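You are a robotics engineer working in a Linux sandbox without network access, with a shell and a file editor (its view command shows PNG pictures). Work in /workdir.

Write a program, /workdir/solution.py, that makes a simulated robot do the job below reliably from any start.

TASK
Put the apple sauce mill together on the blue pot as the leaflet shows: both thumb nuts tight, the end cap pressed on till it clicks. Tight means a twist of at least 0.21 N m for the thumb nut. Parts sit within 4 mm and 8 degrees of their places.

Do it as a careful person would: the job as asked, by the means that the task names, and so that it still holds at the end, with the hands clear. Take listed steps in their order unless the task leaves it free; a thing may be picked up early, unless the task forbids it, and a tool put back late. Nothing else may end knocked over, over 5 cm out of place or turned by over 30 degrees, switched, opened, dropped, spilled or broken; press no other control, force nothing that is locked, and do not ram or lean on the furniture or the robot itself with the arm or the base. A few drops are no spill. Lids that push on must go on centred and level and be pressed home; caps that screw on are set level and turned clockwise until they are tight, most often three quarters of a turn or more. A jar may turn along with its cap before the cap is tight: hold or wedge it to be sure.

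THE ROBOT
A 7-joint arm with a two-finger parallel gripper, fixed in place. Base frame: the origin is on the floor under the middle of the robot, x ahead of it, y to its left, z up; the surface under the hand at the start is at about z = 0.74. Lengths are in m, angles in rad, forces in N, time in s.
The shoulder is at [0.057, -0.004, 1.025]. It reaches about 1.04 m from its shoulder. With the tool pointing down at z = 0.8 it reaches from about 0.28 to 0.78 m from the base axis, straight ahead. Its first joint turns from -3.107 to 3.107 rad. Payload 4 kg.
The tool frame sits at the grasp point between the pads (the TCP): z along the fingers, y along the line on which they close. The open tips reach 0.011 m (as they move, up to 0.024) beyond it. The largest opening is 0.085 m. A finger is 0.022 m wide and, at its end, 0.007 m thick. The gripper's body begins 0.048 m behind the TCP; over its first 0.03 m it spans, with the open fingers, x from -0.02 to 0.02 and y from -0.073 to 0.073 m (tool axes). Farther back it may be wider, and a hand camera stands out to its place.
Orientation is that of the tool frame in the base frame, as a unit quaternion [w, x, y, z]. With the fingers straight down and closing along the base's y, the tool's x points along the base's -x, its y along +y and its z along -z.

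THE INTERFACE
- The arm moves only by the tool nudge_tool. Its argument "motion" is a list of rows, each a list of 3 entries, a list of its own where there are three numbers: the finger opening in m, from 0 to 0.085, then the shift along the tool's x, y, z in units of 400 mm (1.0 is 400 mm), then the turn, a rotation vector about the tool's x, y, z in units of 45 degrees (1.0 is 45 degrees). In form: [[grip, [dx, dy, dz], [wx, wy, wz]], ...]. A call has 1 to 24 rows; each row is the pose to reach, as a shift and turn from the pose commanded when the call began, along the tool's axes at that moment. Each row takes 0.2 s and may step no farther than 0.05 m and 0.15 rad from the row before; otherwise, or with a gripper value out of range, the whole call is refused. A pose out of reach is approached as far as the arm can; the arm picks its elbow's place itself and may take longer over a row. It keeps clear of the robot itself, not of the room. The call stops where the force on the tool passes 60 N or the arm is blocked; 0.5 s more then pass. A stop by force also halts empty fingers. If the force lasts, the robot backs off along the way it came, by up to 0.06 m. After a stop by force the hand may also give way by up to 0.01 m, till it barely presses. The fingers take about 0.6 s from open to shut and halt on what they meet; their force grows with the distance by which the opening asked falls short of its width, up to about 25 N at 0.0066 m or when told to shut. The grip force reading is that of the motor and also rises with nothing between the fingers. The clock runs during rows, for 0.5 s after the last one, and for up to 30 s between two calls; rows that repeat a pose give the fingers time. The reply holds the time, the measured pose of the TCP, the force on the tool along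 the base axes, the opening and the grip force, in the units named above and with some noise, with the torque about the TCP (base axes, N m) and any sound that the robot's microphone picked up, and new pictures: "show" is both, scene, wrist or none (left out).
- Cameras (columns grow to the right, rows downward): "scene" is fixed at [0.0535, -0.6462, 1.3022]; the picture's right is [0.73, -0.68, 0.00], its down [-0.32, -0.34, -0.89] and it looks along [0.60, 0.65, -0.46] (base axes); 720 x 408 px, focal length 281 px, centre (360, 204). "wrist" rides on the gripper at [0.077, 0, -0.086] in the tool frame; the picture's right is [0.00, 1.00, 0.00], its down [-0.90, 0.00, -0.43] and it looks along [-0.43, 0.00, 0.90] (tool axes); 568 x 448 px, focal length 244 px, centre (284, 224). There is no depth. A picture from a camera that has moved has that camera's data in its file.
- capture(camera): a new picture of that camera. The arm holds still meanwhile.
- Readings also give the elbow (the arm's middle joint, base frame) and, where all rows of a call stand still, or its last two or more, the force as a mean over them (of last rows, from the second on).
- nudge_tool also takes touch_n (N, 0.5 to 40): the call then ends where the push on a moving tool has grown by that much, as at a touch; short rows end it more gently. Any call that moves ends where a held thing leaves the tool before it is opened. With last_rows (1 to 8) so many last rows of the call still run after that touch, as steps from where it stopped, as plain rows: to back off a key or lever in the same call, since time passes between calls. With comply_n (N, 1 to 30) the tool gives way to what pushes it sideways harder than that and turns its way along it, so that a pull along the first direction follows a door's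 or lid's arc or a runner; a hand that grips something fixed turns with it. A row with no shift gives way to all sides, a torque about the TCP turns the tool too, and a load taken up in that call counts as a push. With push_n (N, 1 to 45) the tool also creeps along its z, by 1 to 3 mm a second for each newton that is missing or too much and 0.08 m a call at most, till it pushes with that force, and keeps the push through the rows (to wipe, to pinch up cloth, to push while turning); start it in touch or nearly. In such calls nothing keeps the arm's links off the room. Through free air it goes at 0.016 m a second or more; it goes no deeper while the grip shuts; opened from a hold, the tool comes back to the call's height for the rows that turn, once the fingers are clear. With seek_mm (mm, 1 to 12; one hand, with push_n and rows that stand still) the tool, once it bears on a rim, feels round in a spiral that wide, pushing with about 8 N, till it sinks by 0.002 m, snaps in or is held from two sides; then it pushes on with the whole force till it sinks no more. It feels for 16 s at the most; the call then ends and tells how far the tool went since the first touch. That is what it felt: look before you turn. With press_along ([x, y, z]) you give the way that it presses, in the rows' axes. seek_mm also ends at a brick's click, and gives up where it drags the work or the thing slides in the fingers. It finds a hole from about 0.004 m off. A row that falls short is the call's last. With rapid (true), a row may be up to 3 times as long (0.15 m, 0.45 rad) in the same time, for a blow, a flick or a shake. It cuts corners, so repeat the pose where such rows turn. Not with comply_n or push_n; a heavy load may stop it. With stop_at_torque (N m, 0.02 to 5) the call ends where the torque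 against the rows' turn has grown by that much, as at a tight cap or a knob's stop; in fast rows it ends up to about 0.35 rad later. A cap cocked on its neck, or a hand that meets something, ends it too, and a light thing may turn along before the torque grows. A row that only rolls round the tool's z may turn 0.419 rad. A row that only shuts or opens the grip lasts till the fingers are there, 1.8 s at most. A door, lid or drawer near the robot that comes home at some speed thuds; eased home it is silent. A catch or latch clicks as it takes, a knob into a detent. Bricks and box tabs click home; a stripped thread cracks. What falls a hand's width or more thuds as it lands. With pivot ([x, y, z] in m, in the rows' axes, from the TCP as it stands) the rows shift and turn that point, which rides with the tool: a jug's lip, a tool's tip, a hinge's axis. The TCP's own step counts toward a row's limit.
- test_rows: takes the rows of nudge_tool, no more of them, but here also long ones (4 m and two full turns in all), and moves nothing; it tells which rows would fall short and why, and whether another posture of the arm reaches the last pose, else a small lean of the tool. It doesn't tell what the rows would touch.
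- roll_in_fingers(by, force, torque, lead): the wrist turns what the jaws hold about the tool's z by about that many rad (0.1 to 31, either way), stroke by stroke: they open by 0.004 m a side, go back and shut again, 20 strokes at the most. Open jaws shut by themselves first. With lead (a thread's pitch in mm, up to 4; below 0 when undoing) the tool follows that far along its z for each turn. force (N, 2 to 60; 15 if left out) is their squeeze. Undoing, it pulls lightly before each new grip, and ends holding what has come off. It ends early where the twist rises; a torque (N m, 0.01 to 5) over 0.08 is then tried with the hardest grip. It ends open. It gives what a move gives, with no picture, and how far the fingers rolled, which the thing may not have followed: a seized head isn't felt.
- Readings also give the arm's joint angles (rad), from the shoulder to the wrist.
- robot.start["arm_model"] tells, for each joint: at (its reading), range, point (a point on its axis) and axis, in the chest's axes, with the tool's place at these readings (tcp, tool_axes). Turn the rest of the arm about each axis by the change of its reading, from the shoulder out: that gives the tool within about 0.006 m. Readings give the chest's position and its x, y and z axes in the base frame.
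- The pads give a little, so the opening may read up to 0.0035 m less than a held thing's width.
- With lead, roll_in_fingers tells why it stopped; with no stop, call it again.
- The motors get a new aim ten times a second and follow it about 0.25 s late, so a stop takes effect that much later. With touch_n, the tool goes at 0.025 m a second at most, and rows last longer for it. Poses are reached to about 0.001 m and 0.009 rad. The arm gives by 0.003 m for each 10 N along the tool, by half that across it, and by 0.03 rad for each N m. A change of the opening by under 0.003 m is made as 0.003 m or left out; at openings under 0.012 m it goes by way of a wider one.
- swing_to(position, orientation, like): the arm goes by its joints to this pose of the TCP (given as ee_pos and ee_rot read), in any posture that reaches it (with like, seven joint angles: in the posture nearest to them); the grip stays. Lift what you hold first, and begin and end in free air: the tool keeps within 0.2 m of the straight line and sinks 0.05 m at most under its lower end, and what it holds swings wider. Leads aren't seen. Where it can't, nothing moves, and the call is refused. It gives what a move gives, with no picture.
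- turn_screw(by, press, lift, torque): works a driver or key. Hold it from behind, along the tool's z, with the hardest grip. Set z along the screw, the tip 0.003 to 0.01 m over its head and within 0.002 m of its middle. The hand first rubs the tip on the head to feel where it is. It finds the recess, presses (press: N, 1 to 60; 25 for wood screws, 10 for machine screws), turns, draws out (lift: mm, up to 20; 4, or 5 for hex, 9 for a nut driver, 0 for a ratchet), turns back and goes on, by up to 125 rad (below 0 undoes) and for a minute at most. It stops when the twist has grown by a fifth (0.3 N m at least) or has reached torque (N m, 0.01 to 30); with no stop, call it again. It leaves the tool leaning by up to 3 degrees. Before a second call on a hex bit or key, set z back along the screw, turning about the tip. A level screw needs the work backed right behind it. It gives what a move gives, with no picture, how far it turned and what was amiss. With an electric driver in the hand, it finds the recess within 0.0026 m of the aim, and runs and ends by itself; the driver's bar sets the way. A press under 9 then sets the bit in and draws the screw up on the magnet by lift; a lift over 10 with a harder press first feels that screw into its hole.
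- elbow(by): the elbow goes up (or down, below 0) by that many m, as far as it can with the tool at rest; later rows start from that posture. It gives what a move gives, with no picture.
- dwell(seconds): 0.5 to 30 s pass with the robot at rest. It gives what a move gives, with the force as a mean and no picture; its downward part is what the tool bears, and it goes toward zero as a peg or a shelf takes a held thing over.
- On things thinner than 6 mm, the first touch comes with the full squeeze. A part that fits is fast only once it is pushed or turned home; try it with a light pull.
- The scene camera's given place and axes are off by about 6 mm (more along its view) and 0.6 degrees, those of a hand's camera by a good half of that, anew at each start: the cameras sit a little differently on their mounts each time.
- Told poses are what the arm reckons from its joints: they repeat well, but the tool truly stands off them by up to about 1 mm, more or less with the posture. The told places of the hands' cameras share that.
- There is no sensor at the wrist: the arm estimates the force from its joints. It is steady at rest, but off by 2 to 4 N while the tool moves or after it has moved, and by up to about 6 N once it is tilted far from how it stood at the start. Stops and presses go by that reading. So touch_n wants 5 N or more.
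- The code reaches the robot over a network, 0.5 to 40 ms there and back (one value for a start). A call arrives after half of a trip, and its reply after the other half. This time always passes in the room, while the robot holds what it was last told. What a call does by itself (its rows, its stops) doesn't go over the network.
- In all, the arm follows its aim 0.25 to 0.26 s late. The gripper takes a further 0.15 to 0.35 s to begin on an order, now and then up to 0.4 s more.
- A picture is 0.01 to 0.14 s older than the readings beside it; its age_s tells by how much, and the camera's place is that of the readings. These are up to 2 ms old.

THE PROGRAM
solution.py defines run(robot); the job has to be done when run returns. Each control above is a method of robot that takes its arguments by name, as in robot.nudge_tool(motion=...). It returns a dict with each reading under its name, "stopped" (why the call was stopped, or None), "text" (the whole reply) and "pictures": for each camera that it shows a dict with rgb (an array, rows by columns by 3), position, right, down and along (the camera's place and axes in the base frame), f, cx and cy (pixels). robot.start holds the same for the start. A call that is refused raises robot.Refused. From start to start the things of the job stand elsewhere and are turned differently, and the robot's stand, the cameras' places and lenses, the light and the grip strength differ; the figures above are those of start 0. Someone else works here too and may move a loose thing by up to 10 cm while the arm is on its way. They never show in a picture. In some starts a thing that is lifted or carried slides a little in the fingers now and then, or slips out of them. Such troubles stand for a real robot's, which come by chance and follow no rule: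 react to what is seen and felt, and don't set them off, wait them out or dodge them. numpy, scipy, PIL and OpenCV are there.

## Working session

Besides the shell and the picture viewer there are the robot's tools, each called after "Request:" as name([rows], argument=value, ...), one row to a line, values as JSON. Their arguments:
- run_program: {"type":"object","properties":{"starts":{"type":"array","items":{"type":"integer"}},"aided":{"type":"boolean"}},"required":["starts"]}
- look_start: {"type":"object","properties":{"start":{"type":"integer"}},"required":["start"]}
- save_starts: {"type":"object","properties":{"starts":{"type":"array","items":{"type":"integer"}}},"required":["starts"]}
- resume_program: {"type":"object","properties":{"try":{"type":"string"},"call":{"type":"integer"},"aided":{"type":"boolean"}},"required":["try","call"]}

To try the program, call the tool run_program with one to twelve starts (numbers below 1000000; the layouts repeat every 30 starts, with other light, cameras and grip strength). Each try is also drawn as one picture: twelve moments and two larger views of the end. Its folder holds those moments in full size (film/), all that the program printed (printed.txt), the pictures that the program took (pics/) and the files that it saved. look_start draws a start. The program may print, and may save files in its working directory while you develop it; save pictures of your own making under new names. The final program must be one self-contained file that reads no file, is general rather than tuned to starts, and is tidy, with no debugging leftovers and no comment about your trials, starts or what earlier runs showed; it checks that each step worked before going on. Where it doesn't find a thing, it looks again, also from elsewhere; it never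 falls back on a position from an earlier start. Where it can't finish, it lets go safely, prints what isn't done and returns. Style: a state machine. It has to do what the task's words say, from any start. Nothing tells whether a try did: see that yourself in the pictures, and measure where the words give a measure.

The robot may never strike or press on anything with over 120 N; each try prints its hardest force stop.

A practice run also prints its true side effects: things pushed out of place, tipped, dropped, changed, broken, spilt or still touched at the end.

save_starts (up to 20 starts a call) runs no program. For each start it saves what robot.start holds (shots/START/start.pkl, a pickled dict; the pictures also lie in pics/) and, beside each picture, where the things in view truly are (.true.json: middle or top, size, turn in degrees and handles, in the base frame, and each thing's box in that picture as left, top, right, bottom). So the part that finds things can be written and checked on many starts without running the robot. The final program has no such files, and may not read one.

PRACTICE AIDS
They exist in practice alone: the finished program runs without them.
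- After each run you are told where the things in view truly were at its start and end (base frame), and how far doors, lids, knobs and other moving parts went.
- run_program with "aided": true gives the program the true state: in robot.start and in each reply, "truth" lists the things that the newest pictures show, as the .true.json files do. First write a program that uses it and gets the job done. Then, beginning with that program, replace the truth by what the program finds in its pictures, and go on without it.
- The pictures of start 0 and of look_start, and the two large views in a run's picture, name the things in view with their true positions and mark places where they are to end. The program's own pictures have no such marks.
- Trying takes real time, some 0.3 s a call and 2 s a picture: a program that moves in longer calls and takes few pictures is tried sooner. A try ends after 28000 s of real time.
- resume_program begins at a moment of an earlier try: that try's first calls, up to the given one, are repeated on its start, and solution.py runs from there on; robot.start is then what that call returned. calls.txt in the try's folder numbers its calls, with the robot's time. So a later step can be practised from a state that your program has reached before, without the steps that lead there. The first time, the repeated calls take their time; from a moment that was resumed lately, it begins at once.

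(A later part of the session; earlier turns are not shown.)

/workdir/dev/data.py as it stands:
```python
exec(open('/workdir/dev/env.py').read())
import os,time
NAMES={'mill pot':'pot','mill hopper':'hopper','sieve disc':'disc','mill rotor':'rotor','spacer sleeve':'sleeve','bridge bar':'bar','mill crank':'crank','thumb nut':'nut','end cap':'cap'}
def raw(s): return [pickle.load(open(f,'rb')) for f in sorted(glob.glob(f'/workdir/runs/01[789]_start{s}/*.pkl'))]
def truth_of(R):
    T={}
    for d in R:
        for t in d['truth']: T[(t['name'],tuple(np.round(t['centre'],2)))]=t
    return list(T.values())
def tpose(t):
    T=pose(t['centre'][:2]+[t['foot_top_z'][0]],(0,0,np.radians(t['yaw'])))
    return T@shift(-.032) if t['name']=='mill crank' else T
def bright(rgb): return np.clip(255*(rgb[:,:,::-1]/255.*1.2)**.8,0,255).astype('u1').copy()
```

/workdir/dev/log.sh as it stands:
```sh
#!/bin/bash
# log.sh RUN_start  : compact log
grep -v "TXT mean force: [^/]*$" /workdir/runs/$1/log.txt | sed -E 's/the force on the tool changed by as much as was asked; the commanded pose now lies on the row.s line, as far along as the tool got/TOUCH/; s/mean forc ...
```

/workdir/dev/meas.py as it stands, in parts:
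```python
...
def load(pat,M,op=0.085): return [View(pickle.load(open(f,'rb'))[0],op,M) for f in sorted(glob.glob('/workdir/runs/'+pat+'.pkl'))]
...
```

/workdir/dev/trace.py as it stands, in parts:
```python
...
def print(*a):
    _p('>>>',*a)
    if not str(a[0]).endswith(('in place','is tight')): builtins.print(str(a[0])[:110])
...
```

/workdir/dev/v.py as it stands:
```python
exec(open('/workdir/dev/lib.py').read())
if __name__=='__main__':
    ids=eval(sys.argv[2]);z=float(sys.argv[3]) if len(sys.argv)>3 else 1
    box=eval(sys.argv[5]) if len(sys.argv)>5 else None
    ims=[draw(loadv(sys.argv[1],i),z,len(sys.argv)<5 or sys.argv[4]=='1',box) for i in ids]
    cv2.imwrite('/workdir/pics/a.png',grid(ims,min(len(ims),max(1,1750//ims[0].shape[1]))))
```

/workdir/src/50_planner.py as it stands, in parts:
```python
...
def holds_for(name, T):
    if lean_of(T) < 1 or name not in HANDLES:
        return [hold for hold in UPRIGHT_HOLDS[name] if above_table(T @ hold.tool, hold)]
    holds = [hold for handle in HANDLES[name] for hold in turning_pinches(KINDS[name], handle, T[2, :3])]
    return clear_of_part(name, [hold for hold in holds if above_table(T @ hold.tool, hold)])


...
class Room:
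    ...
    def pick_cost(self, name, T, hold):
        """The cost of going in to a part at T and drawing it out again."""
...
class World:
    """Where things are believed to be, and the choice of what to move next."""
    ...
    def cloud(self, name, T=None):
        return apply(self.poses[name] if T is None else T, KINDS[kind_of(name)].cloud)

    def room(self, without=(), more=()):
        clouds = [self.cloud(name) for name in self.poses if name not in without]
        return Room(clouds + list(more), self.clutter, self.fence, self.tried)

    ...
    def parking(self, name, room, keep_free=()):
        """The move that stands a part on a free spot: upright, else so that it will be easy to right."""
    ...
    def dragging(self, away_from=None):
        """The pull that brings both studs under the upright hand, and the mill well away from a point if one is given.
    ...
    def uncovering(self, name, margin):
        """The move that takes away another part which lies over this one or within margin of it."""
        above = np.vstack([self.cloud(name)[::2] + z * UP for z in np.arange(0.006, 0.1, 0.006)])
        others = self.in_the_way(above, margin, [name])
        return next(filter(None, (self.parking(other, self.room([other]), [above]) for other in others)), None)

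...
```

```bash
cd /workdir; cat src/30_vision.py src/35_finder.py
```

```text
# ---------------------------------------------------------------- pictures

FINE = 8192


def rigid(position, x, y, z):
    u, _, vt = np.linalg.svd(np.stack([x, y, z], axis=1))
    T = np.eye(4)
    T[:3, :3], T[:3, 3] = u @ vt, position
    return T


def sample(image, uv, mode=cv2.INTER_LINEAR):
    """The image's values at an array of pixel positions; zero outside."""
    flat = uv.reshape(-1, 2).astype(np.float32)
    padded = np.zeros((-(-max(len(flat), 1) // 1024) * 1024, 2), np.float32)
    padded[:len(flat)] = flat
    out = cv2.remap(image, padded.reshape(-1, 1024, 2), None, mode)
    return out.reshape(len(padded), -1)[:len(flat)].reshape(uv.shape[:-1] + image.shape[2:])


class View:
    """A picture of the hand's camera, with the pose it was taken from and its colour gradients."""

    def __init__(self, picture, opening, mount):
        self.rgb = picture["rgb"]
        self.f = picture["f"]
        self.centre = np.array([picture["cx"], picture["cy"]], np.float32) - 0.5
        self.told = rigid(*(picture[k] for k in ("position", "right", "down", "along")))
        self.tool = self.told @ inv(CAMERA)
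        self.opening = opening
        self.remount(mount)
        smooth = cv2.GaussianBlur(self.rgb.astype(np.float32), (0, 0), 0.7)
        level = cv2.GaussianBlur(smooth.mean(axis=2), (0, 0), 3)[..., None] + 25
        gx, gy = (cv2.Scharr(smooth, cv2.CV_32F, dx, 1 - dx, scale=1 / 32) / level for dx in (1, 0))
        self.grain = float(np.median(np.linalg.norm(gx[:250], axis=2)))
        self.gradients = [np.round(g * FINE).astype(np.int16) for g in (gx, gy)]

    @cached_property
    def tensor(self):
        """At each pixel: cosine and sine of twice the angle of an edge's normal, and its strength; up to 127."""
        gx, gy = (g / np.float32(FINE) for g in self.gradients)
        xx, yy, xy = ((a * b).sum(axis=2) for a, b in ((gx, gx), (gy, gy), (gx, gy)))
        tensor = np.dstack([xx - yy, 2 * xy, xx + yy]) / (xx + yy + (2.5 * self.grain + 0.015) ** 2)[..., None]
        return np.round(127 * tensor).astype(np.int8)

    @cached_property
    def paints(self):
        return {name: np.round(255 * match).astype(np.uint8) for name, match in paints_of(self).items()}

    def remount(self, mount):
        """Takes on a correction of the camera's told place on the hand."""
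        self.camera = self.told @ mount
        self.free = self.clear_of_hand(mount)
        self.open = self.free.copy()
        self.fields = {}

    def edge_directions(self, uv, blur):
        """The first two numbers of the tensor, up to 1, for the edges within about blur of these pixels."""
        level = int(np.clip(np.round(2 * np.log2(max(blur, 1))), 0, 6))
        if level not in self.fields:
            blur = 2 ** (level / 2)
            field = (self.tensor[..., :2] * self.open[..., None]).astype(np.float32)
            field = cv2.GaussianBlur(field, (0, 0), blur) * (0.7 + 0.5 * blur)
            field /= np.maximum(np.hypot(field[..., :1], field[..., 1:]) / 127, 1)
            self.fields[level] = np.round(field + 127).astype(np.uint8)
        return sample(self.fields[level], uv) / np.float32(127) - 1

    def hide(self, shape, T):
        """Leaves what a known thing covers out of later searches."""
        mask = np.ones_like(self.open)
        for corners in np.round(self.project(apply(T, shape.triangles))).clip(-2000, 2000).astype(np.int32):
            cv2.fillConvexPoly(mask, corners, 0)
        self.open *= cv2.erode(mask, np.ones((5, 5), np.uint8))
        self.fields = {}

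    def clear_of_hand(self, mount):
        mask = np.ones(self.rgb.shape[:2], np.uint8)
        for hull in hand_hulls(self.opening):
            corners = self.pixels(apply(inv(CAMERA @ mount), hull))
            cv2.fillConvexPoly(mask, cv2.convexHull(np.round(corners).astype(np.int32)), 0)
        return cv2.erode(mask, np.ones((5, 5), np.uint8), borderValue=0)

    def pixels(self, points):
        """Pixel positions of points in the camera's frame."""
        return points[..., :2] * (float(self.f) / np.maximum(points[..., 2:], 0.005)) + self.centre

    def project(self, points):
        return self.pixels(apply(inv(self.camera), points))

    def on_level(self, uv, z):
        """Where the rays through pixels meet a level plane."""
        rays = np.concatenate([(uv - self.centre) / self.f, np.ones(uv.shape[:-1] + (1,))], axis=-1)
        rays = rays @ self.camera[:3, :3].T
        return self.camera[:3, 3] + rays * (z - self.camera[2, 3]) / np.minimum(rays[..., 2:], -1e-3)

    def edges(self, shape, T, cover=None, masked=True):
        """The pieces of a shape at T (camera frame) that show: indices, pixels, normals and weights."""
        index = shape.outline(inv(T)[:3, 3])
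        points = apply(T, shape.point[index])
        uv = self.pixels(points)
        seen = sample(self.free if masked else np.ones_like(self.free), uv, cv2.INTER_NEAREST) > 0
        triangles = apply(T, shape.triangles)
        if cover is not None:
            triangles = np.concatenate([triangles, apply(inv(self.camera), cover)])
        seen[seen] = ~covered(points[seen], triangles)
        index, points, uv = index[seen], points[seen], uv[seen]
        along = self.pixels(points + shape.tangent[index] @ T[:3, :3].T * shape.length[index, None]) - uv
        weight = shape.weight[index] * np.minimum(np.linalg.norm(along, axis=1), 4) / 4
        return index, uv, unit(along[:, ::-1] * [1, -1]), weight

    def nearest_edges(self, uv, normal, reach):
        """For each pixel, how far along its normal the likeliest edge lies, and how clear it is (0 to 1)."""
        steps = np.arange(-np.ceil(4 * reach + 2), np.ceil(4 * reach + 2) + 1) / 2
        spots = uv[:, None] + steps[:, None] * normal[:, None]
        gx, gy = (sample(g, spots, cv2.INTER_CUBIC) / FINE for g in self.gradients)
        nx, ny = normal[:, None, :1], normal[:, None, 1:]
        across, along = np.linalg.norm(gx * nx + gy * ny, axis=2), np.linalg.norm(gx * ny - gy * nx, axis=2)
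        before, here, after = across[:, :-2], across[:, 1:-1], across[:, 2:]
        clear = here ** 2 / (here ** 2 + 6 * along[:, 1:-1] ** 2 + (2 * self.grain + 0.008) ** 2)
        clear *= (here > before) & (here >= after)
        offset = steps[1:-1] + 0.25 * (after - before) / np.maximum(2 * here - before - after, 1e-9)
        best = np.argmax(clear * here ** 0.3 * np.exp(-0.5 * (offset / reach) ** 2), axis=1)[:, None]
        clear = np.take_along_axis(clear, best, 1)[:, 0]
        return np.take_along_axis(offset, best, 1)[:, 0] * (clear > 0), clear


def adjust(sights, spread, reaches, start=None):
    """Finds the numbers x that lay the shapes' edges on those of the pictures.

    sights(x) lists (view, shape, pose in the camera's frame, options of View.edges); spread is how far each
    number may stray from 0. Gives x, the share of the edges that were met, and x's standard errors.
    """
    spread = np.asarray(spread, float)
    x = np.zeros(len(spread)) if start is None else start / spread
    share, normal_matrix = 0.0, np.eye(len(x))
    for reach in reaches:
        now = sights(x * spread)
        nudged = [sights((x + 0.01 * e) * spread) for e in np.eye(len(x))]
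        rows = []
        for k, (view, shape, T, options) in enumerate(now):
            index, uv, normal, weight = view.edges(shape, T, **options)
            slopes = [((view.pixels(apply(s[k][2], s[k][1].point[index])) - uv) * normal).sum(1) / 0.01
                      for s in nudged]
            rows.append(np.column_stack([weight, *view.nearest_edges(uv, normal, reach), *slopes]))
        rows = np.concatenate(rows)
        weight, offset, clear, J = rows[:, 0], rows[:, 1], rows[:, 2], rows[:, 3:]
        step = np.zeros(len(x))
        for _ in range(5):
            w = weight * clear / (1 + ((offset - J @ step) / (0.6 * reach)) ** 2) ** 2 / (0.3 + 0.4 * reach) ** 2
            normal_matrix = J.T @ (J * w[:, None]) + np.eye(len(x))
            step = np.linalg.solve(normal_matrix, J.T @ (w * offset) - x)
        x = x + step
        share = (weight * clear * np.exp(-0.5 * ((offset - J @ step) / 0.8) ** 2)).sum() / (weight.sum() + 3)
    return x * spread, float(share), np.sqrt(np.diag(np.linalg.inv(normal_matrix))) * spread


# ---------------------------------------------------------------- finding parts

WIDE = (6, 4, 3, 2, 1.5, 1, 0.7)
PADS = shift(z=0.016)


def ramp(value, none, full):
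    return np.clip((value - none) / (full - none), 0, 1)


def paints_of(view):
    """For each paint, how well each pixel matches it; colours are taken relative to the table's."""
    image = np.log(cv2.GaussianBlur(view.rgb.astype(np.float32), (0, 0), 1) + 8)
    image -= np.median(image[view.free > 0], axis=0)
    red, blue, light = image[..., 0] - image[..., 1], image[..., 2] - image[..., 1], image.mean(axis=2)
    busy = cv2.dilate(view.tensor[..., 2] / np.float32(127), np.ones((5, 5), np.uint8))
    return {
        "red": ramp(red, 0.3, 0.55),
        "blue": ramp(blue - red, 0.25, 0.5),
        "green": ramp(-red - blue, 0.45, 0.8) * ramp(-red, 0.1, 0.3),
        "yellow": ramp(-blue, 0.35, 0.6) * ramp(red, 0, 0.08) * ramp(image[..., 1], -1.2, -0.9),
        "wood": ramp(-blue, 0.1, 0.2) * ramp(red, 0.06, 0.13) * ramp(red, 0.6, 0.4),
        "black": ramp(-light, 0.45, 0.85) * ramp(np.abs(red), 0.35, 0.2),
        "steel": ramp(busy, 0.2, 0.5) * ramp(np.abs(red), 0.25, 0.12) * ramp(np.abs(blue - 0.05), 0.3, 0.2),
    }


def seen_from(view, poses):
    return (inv(view.camera) @ poses).astype(np.float32)


def paint_rating(views, kind, poses, count=None):
    """How well the part's spots show their paints at each pose (0 to 1)."""
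    if len(poses) > 20000:
        return np.concatenate([paint_rating(views, kind, half, count) for half in np.array_split(poses, 2)])
    total, seen = np.zeros((2, len(poses)))
    for view in views:
        C = seen_from(view, poses)
        for paint, spot in list(zip(kind.paints, kind.spots.astype(np.float32)))[:count]:
            uv = view.pixels(C[:, :3, :3] @ spot + C[:, :3, 3])
            free = sample(view.open, uv, cv2.INTER_NEAREST)
            total += sample(view.paints[paint], uv, cv2.INTER_NEAREST) * free / 255
            seen += free
    return total / (seen + 0.2 * len(kind.paints[:count]))


def edge_rating(views, kind, poses, slack, every=1):
    """How well the pictures' edges run along the part's at each pose, give or take slack (m)."""
    if len(poses) > 1500:
        return np.concatenate([edge_rating(views, kind, half, slack, every) for half in np.array_split(poses, 2)])
    total, seen = np.zeros((2, len(poses)))
    for view in views:
        C = seen_from(view, poses)
        middle = C[:, :3, :3] @ kind.middle.astype(np.float32) + C[:, :3, 3]
        off = np.abs(view.pixels(middle) - view.centre) - kind.size * view.f / np.maximum(middle[:, 2:], 0.05)
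        near = np.flatnonzero((off < view.centre).all(axis=1))
        if not len(near):
            continue
        C, middle = C[near], middle[near]
        back = C[:, :3, :3].transpose(0, 2, 1)
        sketch = kind.sketches[np.argmax(-(back @ middle[..., None])[..., 0] @ SIDES.T, axis=1), :, ::every]
        points, tangents = sketch[:, 0] @ back + C[:, None, :3, 3], sketch[:, 1] @ back
        du, dv = (tangents[..., i] * points[..., 2] - points[..., i] * tangents[..., 2] for i in (0, 1))
        uv = view.pixels(points)
        field = view.edge_directions(uv, slack * view.f / np.median(middle[:, 2]))
        free = sample(view.open, uv, cv2.INTER_NEAREST)
        along = (field[..., 0] * (dv * dv - du * du) - field[..., 1] * 2 * du * dv) / (du * du + dv * dv + 1e-12)
        total[near] += (along * free).mean(axis=1)
        seen[near] += free.mean(axis=1)
    return total / (seen + 0.7)


def rating(views, kind, poses, slack):
    """Paints and edges together; of many poses only the promising ones are rated in full."""
    paint = ramp(paint_rating(views, kind, poses), 0.1, 0.7)
    good = np.flatnonzero(paint > min(0.8, 0.5 * paint.max(initial=0)))
    if len(good) > 8000:
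        good = good[np.argsort(-edge_rating(views, kind, poses[good], slack, 4))[:8000]]
    out = np.zeros(len(poses))
    out[good] = edge_rating(views, kind, poses[good], slack) * paint[good]
    return out


def best_few(kind, poses, scores, count, apart):
    """The best poses, no two of them closer than apart."""
    order = np.argsort(-scores)[:3000]
    order = order[scores[order] > 0]
    marks = kind.spots[[0, -1] if kind.period else [0]]
    where = (poses[order, None, :3, :3] @ marks[..., None])[..., 0] + poses[order, None, :3, 3]
    chosen, left = [], np.arange(len(order))
    while len(left) and len(chosen) < count:
        chosen.append(order[left[0]])
        left = left[np.linalg.norm(where[left] - where[left[0]], axis=2).max(axis=1) > apart]
    return poses[chosen]


def freedom(kind, T):
    """Which of the three shifts and three turns are open to a part that lies like this."""
    return np.array([1, 1, 0, 0, 0, kind.period > 0 or abs(T[2, 2]) < 0.99] if kind.at_rest(T) else [1] * 6, float)


def jittered(kind, poses, step, count, random):
    x = random.normal(size=(len(poses), count, 6)) * np.array([freedom(kind, T) for T in poses])[:, None]
    x[:, 0] = 0
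    out = np.repeat(poses, count, axis=0)
    x = x.reshape(-1, 6) * step
    middle = out[:, :3, :3] @ kind.middle + out[:, :3, 3]
    out[:, :3, :3] = Rotation.from_rotvec(x[:, 3:] / kind.size).as_matrix() @ out[:, :3, :3]
    out[:, :3, 3] = middle + x[:, :3] - out[:, :3, :3] @ kind.middle
    return out


def first_guesses(views, kind, rest, area, step):
    """Poses all over an area at which the part, lying like rest, shows its paint at its first spot."""
    x, y = np.meshgrid(*(np.arange(low, high, step) for low, high in area))
    cells = np.c_[x.ravel(), y.ravel(), np.zeros(x.size)]
    rest = moved(rest, -apply(rest, kind.spots[0]) * [1, 1, 0])
    poses = np.tile(rest, (len(cells), 1, 1))
    poses[:, :3, 3] += cells
    cells = cells[paint_rating(views, kind, poses, 1) > 0.4]
    arm = np.linalg.norm(apply(rest, kind.shape.point)[:, :2], axis=1).max()
    turns = pieces(2 * np.pi * arm / (2 * step)) if kind.period or abs(rest[2, 2]) < 0.99 else 1
    poses = np.tile([rot_z(2 * np.pi * k / turns) @ rest for k in range(turns)], (len(cells), 1, 1))
    poses[:, :3, 3] += np.repeat(cells, turns, axis=0)
    return best_few(kind, poses, rating(views, kind, poses, step / 2), 25, 1.5 * step)


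def fitted(views, kind, T, spread=0.002, free=None, reaches=(3, 2, 1.5, 1, 0.7), **options):
    """The pose near T that lays the part on the pictures' edges, and the share of its edges that are met."""
    free = freedom(kind, T) if free is None else np.array(free, float)
    spreads = free * spread / np.repeat([1, kind.size], 3)
    open_ = np.flatnonzero(free)

    def placed(x):
        full = np.zeros(6)
        full[open_] = x
        return moved(T @ pose(kind.middle), full[:3], full[3:]) @ pose(-kind.middle)

    def sights(x):
        P = placed(x)
        return [(view, kind.shape, inv(view.camera) @ P, options) for view in views]

    x, share, _ = adjust(sights, spreads[open_], reaches)
    return placed(x), share


def search(views, kind, area, rests=None, **options):
    """The likeliest pose of a part in an area ((x from, to), (y from, to)), and how sure it is; or None and 0."""
    random = np.random.default_rng(0)
    step = float(np.clip(kind.size / 8, 0.004, 0.012))
    poses = np.concatenate([first_guesses(views, kind, rest, area, step) for rest in rests or kind.rests[:1]])
    for scale, keep in ((0.5, 30), (0.4, 16), (0.3, 8), (0.2, 3)):
        if len(poses):
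            poses = jittered(kind, poses, scale * step, 100, random)
            poses = best_few(kind, poses, rating(views, kind, poses, scale * step * 0.7), keep, step)
    if kind.name == "hopper":
        poses = [turned_by_ears(views, fitted(views, kind, T)[0]) for T in poses]
    return max((confirmed(views, kind, T, **options) for T in poses), key=certainty, default=(None, 0.0))


def search_any_way(views, kind, area, far=np.inf, known=()):
    """Like search, for a part that may have fallen over, or, nearer than far, lean on something or lie on top of it."""
    def merit(found):
        T, sure = found
        return 0.0 if T is None else sure - 0.07 * (not kind.at_rest(T)) - 0.02 * (lean_of(T) > 0.1)

    found = [search(views, kind, area, [rest]) for rest in kind.rests]
    found.append(search(views, kind, (np.minimum(area[0], far), area[1]), [lifted(rest, 0.011) for rest in kind.rests]))
    return max([*found, *known], key=merit)


def search_on(views, kind, middle, heights, cover):
    """What search finds at each height, for a part that lies any way in or on something whose triangles are cover."""
    reach = 0.11 + np.linalg.norm(kind.spots[0, :2])
    area = [(c - reach, c + reach) for c in middle[:2]]
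    askew = product((0.3, 0.6), (0, 1.05, 2.1)) if kind.name == "hopper" else ()
    rests = kind.rests + [kind.resting((rot_z(side) @ rot_y(lean))[:3, 2]) for lean, side in askew]
    return [search(views, kind, area, [lifted(rest, height) for rest in rests], cover=cover) for height in heights]


def certainty(found):
    return found[1]


def turned_by_ears(views, T, span=90):
    """The hopper's pose turned about its axis till its ears, faint beside the rim, lie on the pictures' edges."""
    ears = KINDS["ears"]
    poses = np.array([T @ rot_z(a) for a in np.radians(np.arange(-span, span, 0.5))])
    poses = best_few(ears, poses, edge_rating(views, ears, poses, 0.0012), 10, 0.005)
    return max((fitted(views, ears, P, free=(0, 0, 0, 0, 0, 1)) for P in poses), key=certainty, default=(T, 0))[0]


def confirmed(views, kind, T, **options):
    """The pose of a part that lies about T, and how sure it is that the part is there (0 to 1)."""
    T, share = fitted(views, kind, T, **options)
    return T, float(np.sqrt(share * max(rating(views, kind, T[None], 0.001)[0], 0)))


def calibrated(views, things):
    """The correction of the camera's place on the hand under which all pictures agree on (shape, pose) things."""
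    def sights(x):
        mount = pose(x[:3], x[3:6])
        poses = [moved(T, (*p[:2], 0), p[2] * UP) for (_, T), p in zip(things, x[6:].reshape(-1, 3))]
        return [(view, shape, inv(view.told @ mount) @ T, {}) for view in views for (shape, _), T in zip(things, poses)]

    spread = [0.004] * 3 + [0.008] * 3 + [0.004, 0.004, 0.03] * len(things)
    x, share, _ = adjust(sights, spread, (8, 5, 3, 2, 1.5, 1, 0.7))
    return pose(x[:3], x[3:6]), share


def standing(views, shape, T, **options):
    """The pose near T of a thing that stands on the table, and the share of its edges that are met.

    One picture tells little of its turn, so it counts as turned only where that fits clearly better.
    """
    def fit(spread, reaches):
        def sights(x):
            return [(view, shape, inv(view.camera) @ moved(T, x[:3], x[3] * UP), options) for view in views]

        x, share, _ = adjust(sights, spread, reaches)
        return moved(T, (*x[:2], 0), x[3] * UP), share

    steady, free = fit((0.0008, 0.0008, 0.001, 1e-5), WIDE[2:]), fit((0.004, 0.004, 0.001, 0.04), (9,) + WIDE)
    return free if free[1] > steady[1] + (0.05 if len(views) == 1 else 0) else steady


def seated(views, base, B, kind, T):
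    """The pose near T of a part on a base shape that stands at B, and the share of the part's edges that are met."""
    over_part, over_base = ({"cover": apply(P, shape.triangles)} for shape, P in ((base, B), (kind.shape, T)))

    def placed(x):
        return moved(T, (*x[3:5], 0), x[5] * UP)

    def sights(x):
        return [(view, shape, inv(view.camera) @ moved(P, x[:3]), options) for view in views
                for shape, P, options in ((base, B, over_base), (kind.shape, placed(x), over_part))]

    x = adjust(sights, (0.0008, 0.0008, 0.001, 0.0015, 0.0015, 0.0015 / kind.size if kind.period else 1e-5), WIDE)[0]
    return placed(x), fitted(views, kind, moved(placed(x), x[:3]), 0.0002, (1, 1, 0, 0, 0, 0), (0.7,), **over_part)[1]


def slid_poses(kind, taken, down, count=12000):
    """Poses in the tool's frame to which a part may have slid, swung or spun between the pads."""
    random = np.random.default_rng(0)
    swing = np.outer(random.normal(size=count) * random.choice([0.02, 0.06, 0.2], count), (0, 1, 0))
    spin = np.outer(random.uniform(-np.pi, np.pi, count) * (kind.name == "rotor"), UP)
    slid, spun = np.tile(np.eye(4), (2, count, 1, 1))
    slid[:, :3, :3], spun[:, :3, :3] = (Rotation.from_rotvec(turn).as_matrix() for turn in (swing, spin))
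    slid[:, :3, 3] = (np.outer(random.uniform(-0.003, 0.035, count), down) + random.normal(0, 0.002, (count, 3))) * (1, 0, 1)
    return PADS @ slid @ inv(PADS) @ taken @ spun


def held_pose(view, kind, taken):
    """A held part's pose in the tool's frame, given how it was taken, and the share of its edges that are met."""
    tool = view.tool
    eye = inv(view.camera) @ tool

    def fit(guess, spread, reaches=WIDE):
        def placed(x):
            return PADS @ pose(x[:3], x[3:6]) @ inv(PADS) @ guess @ rot_z(x[6])

        x, share, _ = adjust(lambda x: [(view, kind.shape, eye @ placed(x), {})], spread, reaches)
        return placed(x), share

    def oddness(T):
        """Parts slide downward far more readily than any other way, and seldom swing."""
        slide = (T @ inv(taken) @ PADS - PADS)[:3, 3]
        aside = slide - min(slide @ tool[2, :3], 0) * tool[2, :3]
        return 15 * np.linalg.norm(aside) + 0.35 * np.linalg.norm(T[:3, 2] - taken[:3, 2])

    found = [fit(taken, (0.0007, 0.0006, 0.003, 0.012, 0.03, 0.012, 0.01)),
             fit(taken, (0.002, 0.002, 0.003, 0.03, 0.05, 0.05, 0.03), (12, 8) + WIDE)]
    if found[0][1] < 0.55:
        poses = slid_poses(kind, taken, -tool[2, :3])
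        guesses = best_few(kind, poses, edge_rating([view], kind, tool @ poses, 0.0015), 6, 0.003)
        found += [fit(guess, (0.001, 0.0006, 0.003, 0.012, 0.05, 0.012, 0.05)) for guess in guesses]
    best = max(found, key=lambda f: f[1] - oddness(f[0]) + 0.05 * (f is found[0]))
    if kind.name == "hopper":
        turned = fit(inv(tool) @ turned_by_ears([view], tool @ best[0], 15), (0.001,) * 3 + (0.012,) * 4, WIDE[2:])
        best = max(best, turned, key=certainty)
    return best


def clutter_in(views, area):
    """Points of the wooden and black things that stand about: places that show so in every picture."""
    x, y, z = np.meshgrid(*(np.arange(low, high, 0.008) for low, high in area),
                          TABLE + np.arange(0.012, 0.14, 0.01), indexing="ij")
    points = np.stack([x, y, z], axis=-1).astype(np.float32)
    shown, seen = np.zeros((2,) + x.shape)
    for view in views:
        uv = view.project(points)
        free = sample(view.open, uv, cv2.INTER_NEAREST)
        foreign = (view.paints["wood"] > 150) | (view.paints["black"] > 225)
        shown += free * sample(cv2.dilate(foreign.astype(np.uint8), np.ones((3, 3), np.uint8)), uv, cv2.INTER_NEAREST)
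        seen += free
    solid = (seen >= 2) & (shown >= seen)
    solid[..., 1:] = np.logical_and.accumulate(solid[..., 1:], axis=2)
    return points[solid].astype(float)
```

```bash
cd /workdir; cat dev/ed.py; cat dev/trace.py; cat dev/lib.py; cat dev/k1.py; cat dev/build.sh; ls runs/032_start65 | head -100 | tr '\n' ' '; df -h /workdir | tail -1
```

```text
def sub(f,a,b,n=1):
    f='/workdir/src/'+f if '/' not in f else f
    s=open(f).read();assert s.count(a)>=1,(f,a[:60]);open(f,'w').write(s.replace(a,b) if n==0 else s.replace(a,b,n))
def cut(f,a,b,new):
    f='/workdir/src/'+f if '/' not in f else f
    s=open(f).read();i=s.index(a);j=s.index(b,i+1) if b else len(s);open(f,'w').write(s[:i]+new+s[j:])


# ================= dev tracing
import time, pickle, sys, os
np.set_printoptions(precision=1,suppress=True,linewidth=200)
_NAMES={'mill pot':'pot','mill hopper':'hopper','sieve disc':'disc','mill rotor':'rotor','spacer sleeve':'sleeve','bridge bar':'bar','mill crank':'crank','thumb nut':'nut','end cap':'cap'}
_T={'clock':0,'n':0,'job':None,'pic':0,'truth':None}
import builtins
_log=open('log.txt','w',buffering=1)
def _p(*a): builtins.print('[%4.0f #%d]'%(_T['clock'],_T['n']),*a,file=_log)
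def print(*a):
    _p('>>>',*a)
    if not str(a[0]).endswith(('in place','is tight')): builtins.print(str(a[0])[:110])
_take=Hand.take
def take(self,r):
    _take(self,r);_T['clock']=r.get('clock',0);_T['n']+=1
    extra=[l for l in self.text.split('\n') if l and not l.startswith(('clock','ee_','ft_','wrist_t','grip_w','grasp_f','joint','elbow','chest'))]
    if 'left the tool' in self.text and _T['job']: _p('  DROP',_T['job'].move.name,self.tool[:3,3]*1e3,'from pot %.0f'%(np.linalg.norm((self.tool-_T['job'].world.poses['pot'])[:2,3])*1e3))
    if extra: _p('  TXT',' / '.join(extra)[:420],'| z%.1f F'%(self.tool[2,3]*1e3),self.force,'w%.1f'%(self.width*1e3))
Hand.take=take
_look=Hand.look
def look(self):
    o=self.robot.capture(camera='wrist');pc=o['pictures']['wrist'];_T['n']+=1
    view=View(pc,self.width,self.mount);self.bias=(view.told@inv(CAMERA))[:3,3]-self.reading[:3,3]
    j=_T['job'];_T['pic']+=1;_T['truth']=o.get('truth');view.id=_T['pic']
    pc=dict(pc);pc['rgb']=cv2.imencode('.png',pc['rgb'])[1]
    pickle.dump(dict(pc=pc,tool=self.tool,width=self.width,mount=self.mount,truth=o.get('truth'),poses=dict(j.world.poses),fitted=list(j.world.fitted),held=j.held,move=j.move and (j.move.name,tuple(j.move.hold),j.move.goal,j.move.purpose),state=_T.get('state')),open('v%03d.pkl'%_T['pic'],'wb'))
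    return view
Hand.look=look
def _wrap(name):
    f=getattr(Job,name)
    def g(self,*a,**k):
        _T['job']=self;_T['state']=name;t=time.process_time()
        if name not in('choose','grasp','carry','release','seat'): _p(name.upper(),self.move.name if self.move and name in('approach',) else '')
        r=f(self,*a,**k)
        if name=='choose' and r==self.approach:
            m=self.move;_p('MOVE',m.purpose,m.name,'pitch %.0f cost %.1f'%(np.degrees(m.hold.pitch),m.cost),'lean %.0f>%.0f'%(np.degrees(lean_of(self.world.poses[m.name])),np.degrees(lean_of(m.goal))),'from',self.world.poses[m.name][:3,3]*1e3,'to',m.goal[:3,3]*1e3)
        if name=='survey':
            _p('  found',{k:(v[:3,3]*1e3).round().astype(int).tolist()+([round(np.degrees(lean_of(v)))] if lean_of(v)>.05 else []) for k,v in self.world.poses.items() if k not in self.world.fitted},'cpu %.0f'%(time.process_time()-t))
            pickle.dump(dict(self.world.__dict__,mount=self.hand.mount),open('world%03d.pk'%_T['pic'],'wb'))
        return r
    g.__name__=name;setattr(Job,name,g)
for _n in 'survey examine choose approach grasp drag carry set_down seat release run_down tighten press recover finish give_up'.split(): _wrap(_n)
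def _d(A,B): return np.r_[(B-A)[:3,3]*1e3,np.degrees(A[:3,:3]@turn_between(A,B))]
_fitted=fitted
_depth=[0]
def fitted(views,kind,T,*a,**k):
    r=_fitted(views,kind,T,*a,**k)
    if not _depth[0] and kind.name!='ears': _p('  fit',kind.name,'v',views[-1].id,_d(T,r[0]),'share %.2f'%r[1])
    return r
_confirmed=confirmed
def confirmed(views,kind,T,**k):
    _depth[0]+=1;r=_confirmed(views,kind,T,**k);_depth[0]-=1
    if not _depth[0]: _p('  conf',kind.name,'v',views[-1].id,_d(T,r[0]),'sure %.2f'%r[1])
    return r
_search=search
def search(views,kind,*a,**k):
    _depth[0]+=1;r=_search(views,kind,*a,**k);_depth[0]-=1
    _p('  search',kind.name,'%.2f'%r[1],None if r[0] is None else r[0][:3,3]*1e3,'' if r[0] is None else 'lean %.0f yaw %.0f'%(np.degrees(lean_of(r[0])),np.degrees(yaw_of(r[0]))))
    return r
_held=held_pose
def held_pose(view,kind,taken):
    r=_held(view,kind,taken);c=shift(z=-.016)@r[0]@_T['job'].move.hold.tool@shift(z=.016)
    _p('  held v',view.id,_d(np.eye(4),c),'share %.2f w%.1f'%(r[1],view.opening*1e3));return r
_cal=calibrated
def calibrated(v,t):
    r=_cal(v,t);_p('  mount',np.r_[r[0][:3,3],turn_between(np.eye(4),r[0])]*1e3,'%.2f'%r[1]);return r
_st=standing
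def standing(views,shape,T,**k):
    r=_st(views,shape,T,**k);_p('  mill v',views[-1].id,_d(T,r[0])[[0,1,5]],'share %.2f'%r[1]);return r
_se=seated
def seated(views,base,B,kind,T):
    _depth[0]+=1;r=_se(views,base,B,kind,T);_depth[0]-=1
    _p('  seated',kind.name,'v',views[-1].id,_d(T,r[0])[[0,1,5]],'rel',apply(inv(B),r[0][:3,3])[:2]*1e3,'share %.2f'%r[1]);return r
_line=Hand.line
def line(self,goal,*a,**k):
    r=_line(self,goal,*a,**k);j=_T['job']
    if k.get('touch_n') and j and j.held is not None: _p('  lowered',(self.tool@j.held-j.move.goal)[:3,3]*1e3,'stop' if self.stopped else 'free')
    elif not self.stopped and distance(self.tool,goal)>.002 and k.get('rest',1): _p('  short by',(goal-self.tool)[:3,3]*1e3)
    return r
Hand.line=line
_swing=Hand.swing
def swing(self,goal,q):
    q0=self.joints.copy()
    n=_T["n"];r=_swing(self,goal,q)
    if r and np.abs(self.joints-q).max()>.3: _p('  swing ended at',self.joints,'not',q)
    return r
Hand.swing=swing
exec(open('/workdir/dev/data.py').read())
def loadv(run,i):
    d=pickle.load(open(f'/workdir/runs/{run}/v{i:03d}.pkl','rb'));pc=dict(d['pc']);pc['rgb']=cv2.imdecode(pc['rgb'],1)
    v=View(pc,d['width'],d['mount']);v.id=i;d['view']=v;return d
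def draw(d,zoom=1.0,marks=True,box=None):
    v=d['view'];im=bright(v.rgb);x0,y0,x1,y1=box or (0,0,568,448)
    im=cv2.resize(im[y0:y1,x0:x1],None,fx=zoom,fy=zoom,interpolation=cv2.INTER_CUBIC)
    P=dict(d['poses'])
    if d['held'] is not None: P[d['move'][0]]=d['tool']@d['held']
    for n,T in P.items() if marks else ():
        cov=[apply(U,SHAPES[kind_of(m)].triangles) for m,U in P.items() if m!=n and distance(U,T)<.2]
        i,uv,_,w=v.edges(SHAPES[kind_of(n)],inv(v.camera)@T,cover=np.concatenate(cov) if cov else None)
        col=(0,255,255) if d['held'] is not None and n==d['move'][0] else (255,255,0)
        for p in ((uv-[x0,y0]+.5)*zoom-.5)[::2]: cv2.circle(im,(int(p[0]*16),int(p[1]*16)),10,col,-1,cv2.LINE_AA,4)
    cv2.putText(im,'%d %s'%(v.id,d['state']),(4,16),0,.55,(0,0,255),2);return im
def crops(run,ids,P,half=.025,size=240,marks=False):
    out=[]
    for i in ids:
        d=loadv(run,i);v=d['view'];uv=v.project(np.array(P));r=int(half*v.f/max(apply(inv(v.camera),P)[2],.02))
        u,w=np.round(uv).astype(int)
        if r<u<568-r and r<w<448-r and v.free[w,u]: out.append(cv2.resize(draw(d,size/(2*r),marks,(u-r,w-r,u+r,w+r)),(size,size)))
    return out
np.set_printoptions(precision=2,suppress=True,linewidth=200)
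exec(open('/workdir/dev/lib.py').read())
import time
run,ids,name=sys.argv[1],eval(sys.argv[2]),sys.argv[3]
D=[loadv(run,i) for i in ids];views=[d['view'] for d in D]
w=World(np.eye(4));w.poses=dict(D[0]['poses']);w.fitted=D[0]['fitted'];w.poses.pop(name,None);w.mark_out();w.fence=(1.0,.6)
pot=w.poses['pot'];cover=apply(pot,w.mill().triangles);kind=KINDS[kind_of(name)];t=time.time()
F=search_on(views,kind,pot[:3,3],(0.035, 0.065, 0.085, 0.105, 0.13),cover)
for T,s in F:
    if T is not None: print('%.2f'%s,apply(T,kind.middle)*1e3,'lean %.0f yaw %.0f'%(np.degrees(lean_of(T)),np.degrees(yaw_of(T))))
print(time.time()-t)
T,s=max(F,key=certainty);w.poses[name]=T;m=w.next_move();print(m and (m.name,m.purpose,m.cost))
for d in D: d['poses']=w.poses
cv2.imwrite('/workdir/pics/a.png',grid([draw(d,.75) for d in D],4))
#!/bin/bash
# usage: build.sh [extra files appended]
cd /workdir && cat src/*.py "$@" > solution.py && python -c "import ast;ast.parse(open('solution.py').read())" && wc -l solution.py
calls.txt film film.png log.txt pics printed.txt solution.py v001.pkl v002.pkl v003.pkl v004.pkl v005.pkl v006.pkl v007.pkl v008.pkl v009.pkl v010.pkl v011.pkl v012.pkl v013.pkl v014.pkl v015.pkl v016.pkl v017.pkl v018.pkl v019.pkl v020.pkl v021.pkl v022.pkl v023.pkl v024.pkl v025.pkl v026.pkl v027.pkl v028.pkl v029.pkl v030.pkl v031.pkl v032.pkl v033.pkl v034.pkl v035.pkl v036.pkl v037.pkl v038.pkl v039.pkl v040.pkl v041.pkl v042.pkl v043.pkl v044.pkl v045.pkl v046.pkl v047.pkl v048.pkl v049.pkl v050.pkl v051.pkl v052.pkl v053.pkl v054.pkl v055.pkl v056.pkl v057.pkl v058.pkl v059.pkl v060.pkl v061.pkl v062.pkl v063.pkl v064.pkl v065.pkl v066.pkl v067.pkl v068.pkl v069.pkl v070.pkl v071.pkl v072.pkl v073.pkl v074.pkl v075.pkl v076.pkl v077.pkl v078.pkl v079.pkl v080.pkl v081.pkl v082.pkl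 v083.pkl v084.pkl v085.pkl v086.pkl v087.pkl v088.pkl v089.pkl v090.pkl v091.pkl v092.pkl v093.pkl /dev/vda        252G  7.4G   74G  10% /
```

```bash
cd /workdir; dev/log.sh 032_start65 200 | grep -n -i "crank\|no move" | head -60
```

```text
14:[49 #31] search crank 0.56 [667.3 -23.3 740. ] lean 0 yaw -18
151:[814 #246] MOVE fit crank pitch 24 cost 2.7 lean 0>0 from [667.3 -23.3 740. ] to [717. 116.9 879. ]
152:[814 #246] APPROACH crank
153:[826 #252] conf crank v 67 [-0. -0.7 0. 0. 0. 0.1] sure 0.36
154:[828 #254] conf crank v 68 [0.4 0.6 0. 0. 0. -0.5] sure 0.51
156:[836 #259] DROP crank [643.7 -15.5 911.3] from pot 151
165:[863 #280] search crank 0.25 [634.6 56.3 740. ] lean 0 yaw -32
166:[863 #280] search crank 0.35 [693.1 -330.7 751.1] lean 90 yaw -0
167:[863 #280] search crank 0.38 [740.3 -330.6 751.1] lean 90 yaw -180
168:[863 #280] search crank 0.46 [633.4 56.6 755.5] lean 156 yaw -26
169:[863 #280] search crank 0.43 [639.8 -329.4 754.3] lean 81 yaw -2
170:[863 #280] found {'pot': [718, 117, 740], 'cap': [720, -106, 740], 'crank': [633, 57, 756, 156]} cpu 10
172:[900 #289] conf crank v 77 [1.2 0.7 0. -0. 0. -0.8] sure 0.43
173:[900 #289] search crank 0.23 [635.1 55.2 740. ] lean 0 yaw -38
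174:[900 #289] search crank 0.19 [633.6 57.8 751.1] lean 90 yaw 4
175:[900 #289] search crank 0.20 [648.9 61. 751.1] lean 90 yaw -47
176:[900 #289] search crank 0.43 [634.6 57.4 755.5] lean 156 yaw -27
177:[900 #289] search crank 0.40 [632.4 55.7 757. ] lean 157 yaw -25
178:[900 #289] >>> no move is open
184:[942 #308] search crank 0.18 [640.4 -340. 740. ] lean 0 yaw -9
185:[942 #308] search crank 0.35 [693.2 -330.9 751.1] lean 90 yaw -0
186:[942 #308] search crank 0.37 [741. -331. 751.1] lean 90 yaw -180
187:[942 #308] search crank 0.36 [694.7 -590.4 755.5] lean 156 yaw 19
188:[942 #308] search crank 0.44 [642.8 -329.4 754.8] lean 80 yaw -4
189:[974 #320] search crank 0.17 [740.2 -7.9 776.7] lean 85 yaw -72
190:[974 #320] search crank 0.15 [769.2 -98.2 798.1] lean 80 yaw 91
191:[974 #320] search crank 0.25 [923.8 -46.7 835.9] lean 105 yaw 147
192:[974 #320] search crank 0.20 [776.9 69.7 850.9] lean 75 yaw -128
193:[974 #320] search crank 0.20 [826.9 171.6 890.5] lean 154 yaw 15
194:[974 #320] conf crank v 87 [0.9 -0.7 -1.7 0. 0.8 -0.2] sure 0.06
195:[974 #320] conf crank v 87 [1. 0.3 -2.1 0.7 -0.2 0.5] sure 0.00
200:[1009 #344] search crank 0.25 [681.6 -593.7 740. ] lean 0 yaw -3
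201:[1009 #344] search crank 0.36 [694.3 -330.1 751.1] lean 90 yaw -2
202:[1009 #344] search crank 0.34 [737.4 -329.7 751.1] lean 90 yaw -178
203:[1009 #344] search crank 0.27 [693.4 -589.7 755.5] lean 156 yaw 27
204:[1009 #344] search crank 0.39 [693.7 -329.9 752.5] lean 83 yaw -3
205:[1009 #344] found {'pot': [718, 117, 740], 'cap': [720, -106, 740], 'crank': [694, -330, 751, 90]} cpu 40
207:[1060 #354] conf crank v 98 [0.7 0.1 0. 0. -0. -1.5] sure 0.39
208:[1060 #354] search crank 0.16 [809.1 -400.9 740. ] lean 0 yaw 144
209:[1060 #354] search crank 0.40 [694.5 -330. 751.1] lean 90 yaw -4
210:[1060 #354] search crank 0.32 [778.7 -330.3 751.1] lean 90 yaw -176
211:[1060 #354] search crank 0.22 [812.2 -412.9 755.5] lean 156 yaw 136
212:[1060 #354] search crank 0.44 [693.6 -330.4 752.3] lean 93 yaw -3
213:[1060 #354] MOVE park crank pitch -135 cost 16.5 lean 90>90 from [694.5 -330. 751.1] to [472.4 39.5 751.1]
214:[1060 #354] APPROACH crank
215:[1068 #358] conf crank v 99 [-0.2 0.5 0. 0. 0. -0.1] sure 0.10
216:[1068 #358] >>> approach: the crank is not where it was
223:[1099 #379] search crank 0.23 [703.9 -340.7 740. ] lean 0 yaw -178
224:[1099 #379] search crank 0.26 [712.7 -384.1 751.1] lean 90 yaw -65
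225:[1099 #379] search crank 0.37 [705.6 -330.9 751.1] lean 90 yaw 180
226:[1099 #379] search crank 0.35 [686.1 -591.5 755.5] lean 156 yaw 21
227:[1099 #379] search crank 0.39 [703.8 -330.2 751.4] lean 80 yaw -178
228:[1130 #391] search crank 0.18 [843.4 -40.7 769.7] lean 12 yaw -161
229:[1130 #391] search crank 0.13 [735.2 -7.9 813.2] lean 84 yaw -76
230:[1130 #391] search crank 0.20 [667.7 146.1 817.2] lean 86 yaw -98
231:[1130 #391] search crank 0.22 [684.9 175.5 863.2] lean 94 yaw 89
232:[1130 #391] search crank 0.21 [748. 71.8 874.5] lean 87 yaw -87
233:[1130 #391] conf crank v 109 [0.7 0.3 -0.6 0.3 0.9 -0.3] sure 0.05
234:[1130 #391] conf crank v 109 [0.6 1. -2. -0.1 0.9 0.9] sure 0.00
239:[1170 #415] search crank 0.25 [671.4 -593.4 740. ] lean 0 yaw -3
```

```bash
cd /workdir; export OMP_NUM_THREADS=1; ls runs/032_start65/*.pk; python dev/v.py 032_start65 '[75,76,77]' 1.0; cat > dev/q1.py <<'E'
exec(open('/workdir/dev/lib.py').read())
import glob,time
f=sorted(glob.glob('/workdir/runs/032_start65/world*.pk'))
print(f)
w=World(np.eye(4));w.__dict__.update(pickle.load(open(f[1],'rb')))
print({k:(v[:3,3]*1e3).round() for k,v in w.poses.items()},w.fitted,w.fence,w.front)
name='crank';room=w.room([name]);T=w.poses[name]
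H=holds_for('crank',T);print(len(H))
C=[room.pick_cost('crank',T,h) for h in H];print(np.sort(C)[:10])
t=time.time();print(w.parking(name,room),time.time()-t)
print(w.uncovering(name,.04))
print(w.dragging(T[:3,3]))
E
python dev/q1.py
```

```text
runs/032_start65/world010.pk
runs/032_start65/world075.pk
runs/032_start65/world095.pk
runs/032_start65/world117.pk
runs/032_start65/world138.pk
runs/032_start65/world144.pk
runs/032_start65/world164.pk
runs/032_start65/world186.pk
runs/032_start65/world207.pk
runs/032_start65/world225.pk
runs/032_start65/world245.pk
runs/032_start65/world266.pk
runs/032_start65/world287.pk
runs/032_start65/world293.pk
runs/032_start65/world301.pk
runs/032_start65/world304.pk
['/workdir/runs/032_start65/world010.pk', '/workdir/runs/032_start65/world075.pk', '/workdir/runs/032_start65/world095.pk', '/workdir/runs/032_start65/world117.pk', '/workdir/runs/032_start65/world138.pk', '/workdir/runs/032_start65/world144.pk', '/workdir/runs/032_start65/world164.pk', '/workdir/runs/032_start65/world186.pk', '/workdir/runs/032_start65/world207.pk', '/workdir/runs/032_start65/world225.pk', '/workdir/runs/032_start65/world245.pk', '/workdir/runs/032_start65/world266.pk', '/workdir/runs/032_start65/world287.pk', '/workdir/runs/032_start65/world293.pk', '/workdir/runs/032_start65/world301.pk', '/workdir/runs/032_start65/world304.pk']
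{'pot': array([718., 117., 740.]), 'hopper': array([718., 117., 799.]), 'bar': array([717., 117., 865.]), 'sleeve': array([717., 116., 834.]), 'first nut': array([732.,  14., 875.]), 'second nut': array([703., 220., 875.]), 'rotor': array([717., 116., 807.]), 'disc': array([718., 117., 802.]), 'cap': array([ 720., -106.,  740.]), 'crank': array([633.,  57., 756.])} ['hopper', 'disc', 'rotor', 'sleeve', 'bar', 'first nut', 'second nut'] (np.float64(0.8958045458455048), np.float64(0.5638559126616122)) 0.4857345223002343
632
[inf inf inf inf inf inf inf inf inf inf]
None 1.2136626243591309
None
None
```

View /workdir/pics/a.png

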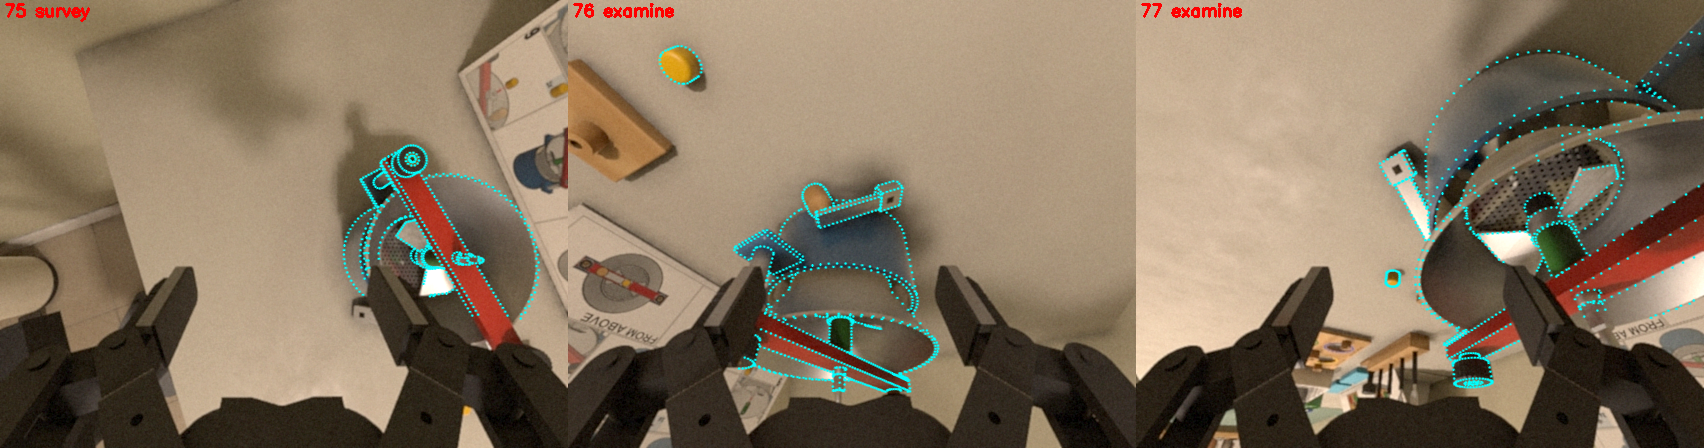

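```bash
cd /workdir; export OMP_NUM_THREADS=1; cat > dev/q2.py <<'E'
exec(open('/workdir/dev/lib.py').read())
import glob,time
for f in sorted(glob.glob('/workdir/runs/032_start65/world*.pk')):
    w=World(np.eye(4));w.__dict__.update(pickle.load(open(f,'rb')))
    if 'crank' in w.poses:
        d=cKDTree(w.clutter).query(w.cloud('crank'))[0]
        print(f[-8:],(w.poses['crank'][:3,3]*1e3).round(),np.mean(d<.008),np.mean(d<.015),d.min())
E
python dev/q2.py; python dev/v.py 032_start65 '[96,97,98,99]' 0.8
```

```text
ld010.pk [667. -23. 740.] 0.0 0.0 0.05296837849332186
ld075.pk [633.  57. 756.] 0.0 0.0 0.11967811981687855
ld095.pk [ 694. -330.  751.] 0.5638418079096045 0.9909604519774011 0.0005065783893302211
ld117.pk [ 703. -329.  751.] 0.5163841807909605 0.9830508474576272 0.0011054073129697212
ld144.pk [634.  57. 756.] 0.0 0.0 0.11932097364898676
ld164.pk [ 738. -330.  751.] 0.5288135593220339 0.9853107344632769 0.0006053739394900344
ld186.pk [ 706. -337.  751.] 0.6632768361581921 1.0 0.0006272339536446457
ld225.pk [634.  57. 756.] 0.0 0.0 0.11963791842244416
ld245.pk [ 694. -330.  751.] 0.559322033898305 0.9898305084745763 0.0005303878279389162
ld266.pk [ 706. -337.  751.] 0.6621468926553672 1.0 0.0006272557391153324
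ld293.pk [634.  56. 756.] 0.0 0.0 0.11944274072056262
ld301.pk [ 641. -330.  754.] 0.5853107344632769 0.992090395480226 0.0006842291107719909
```

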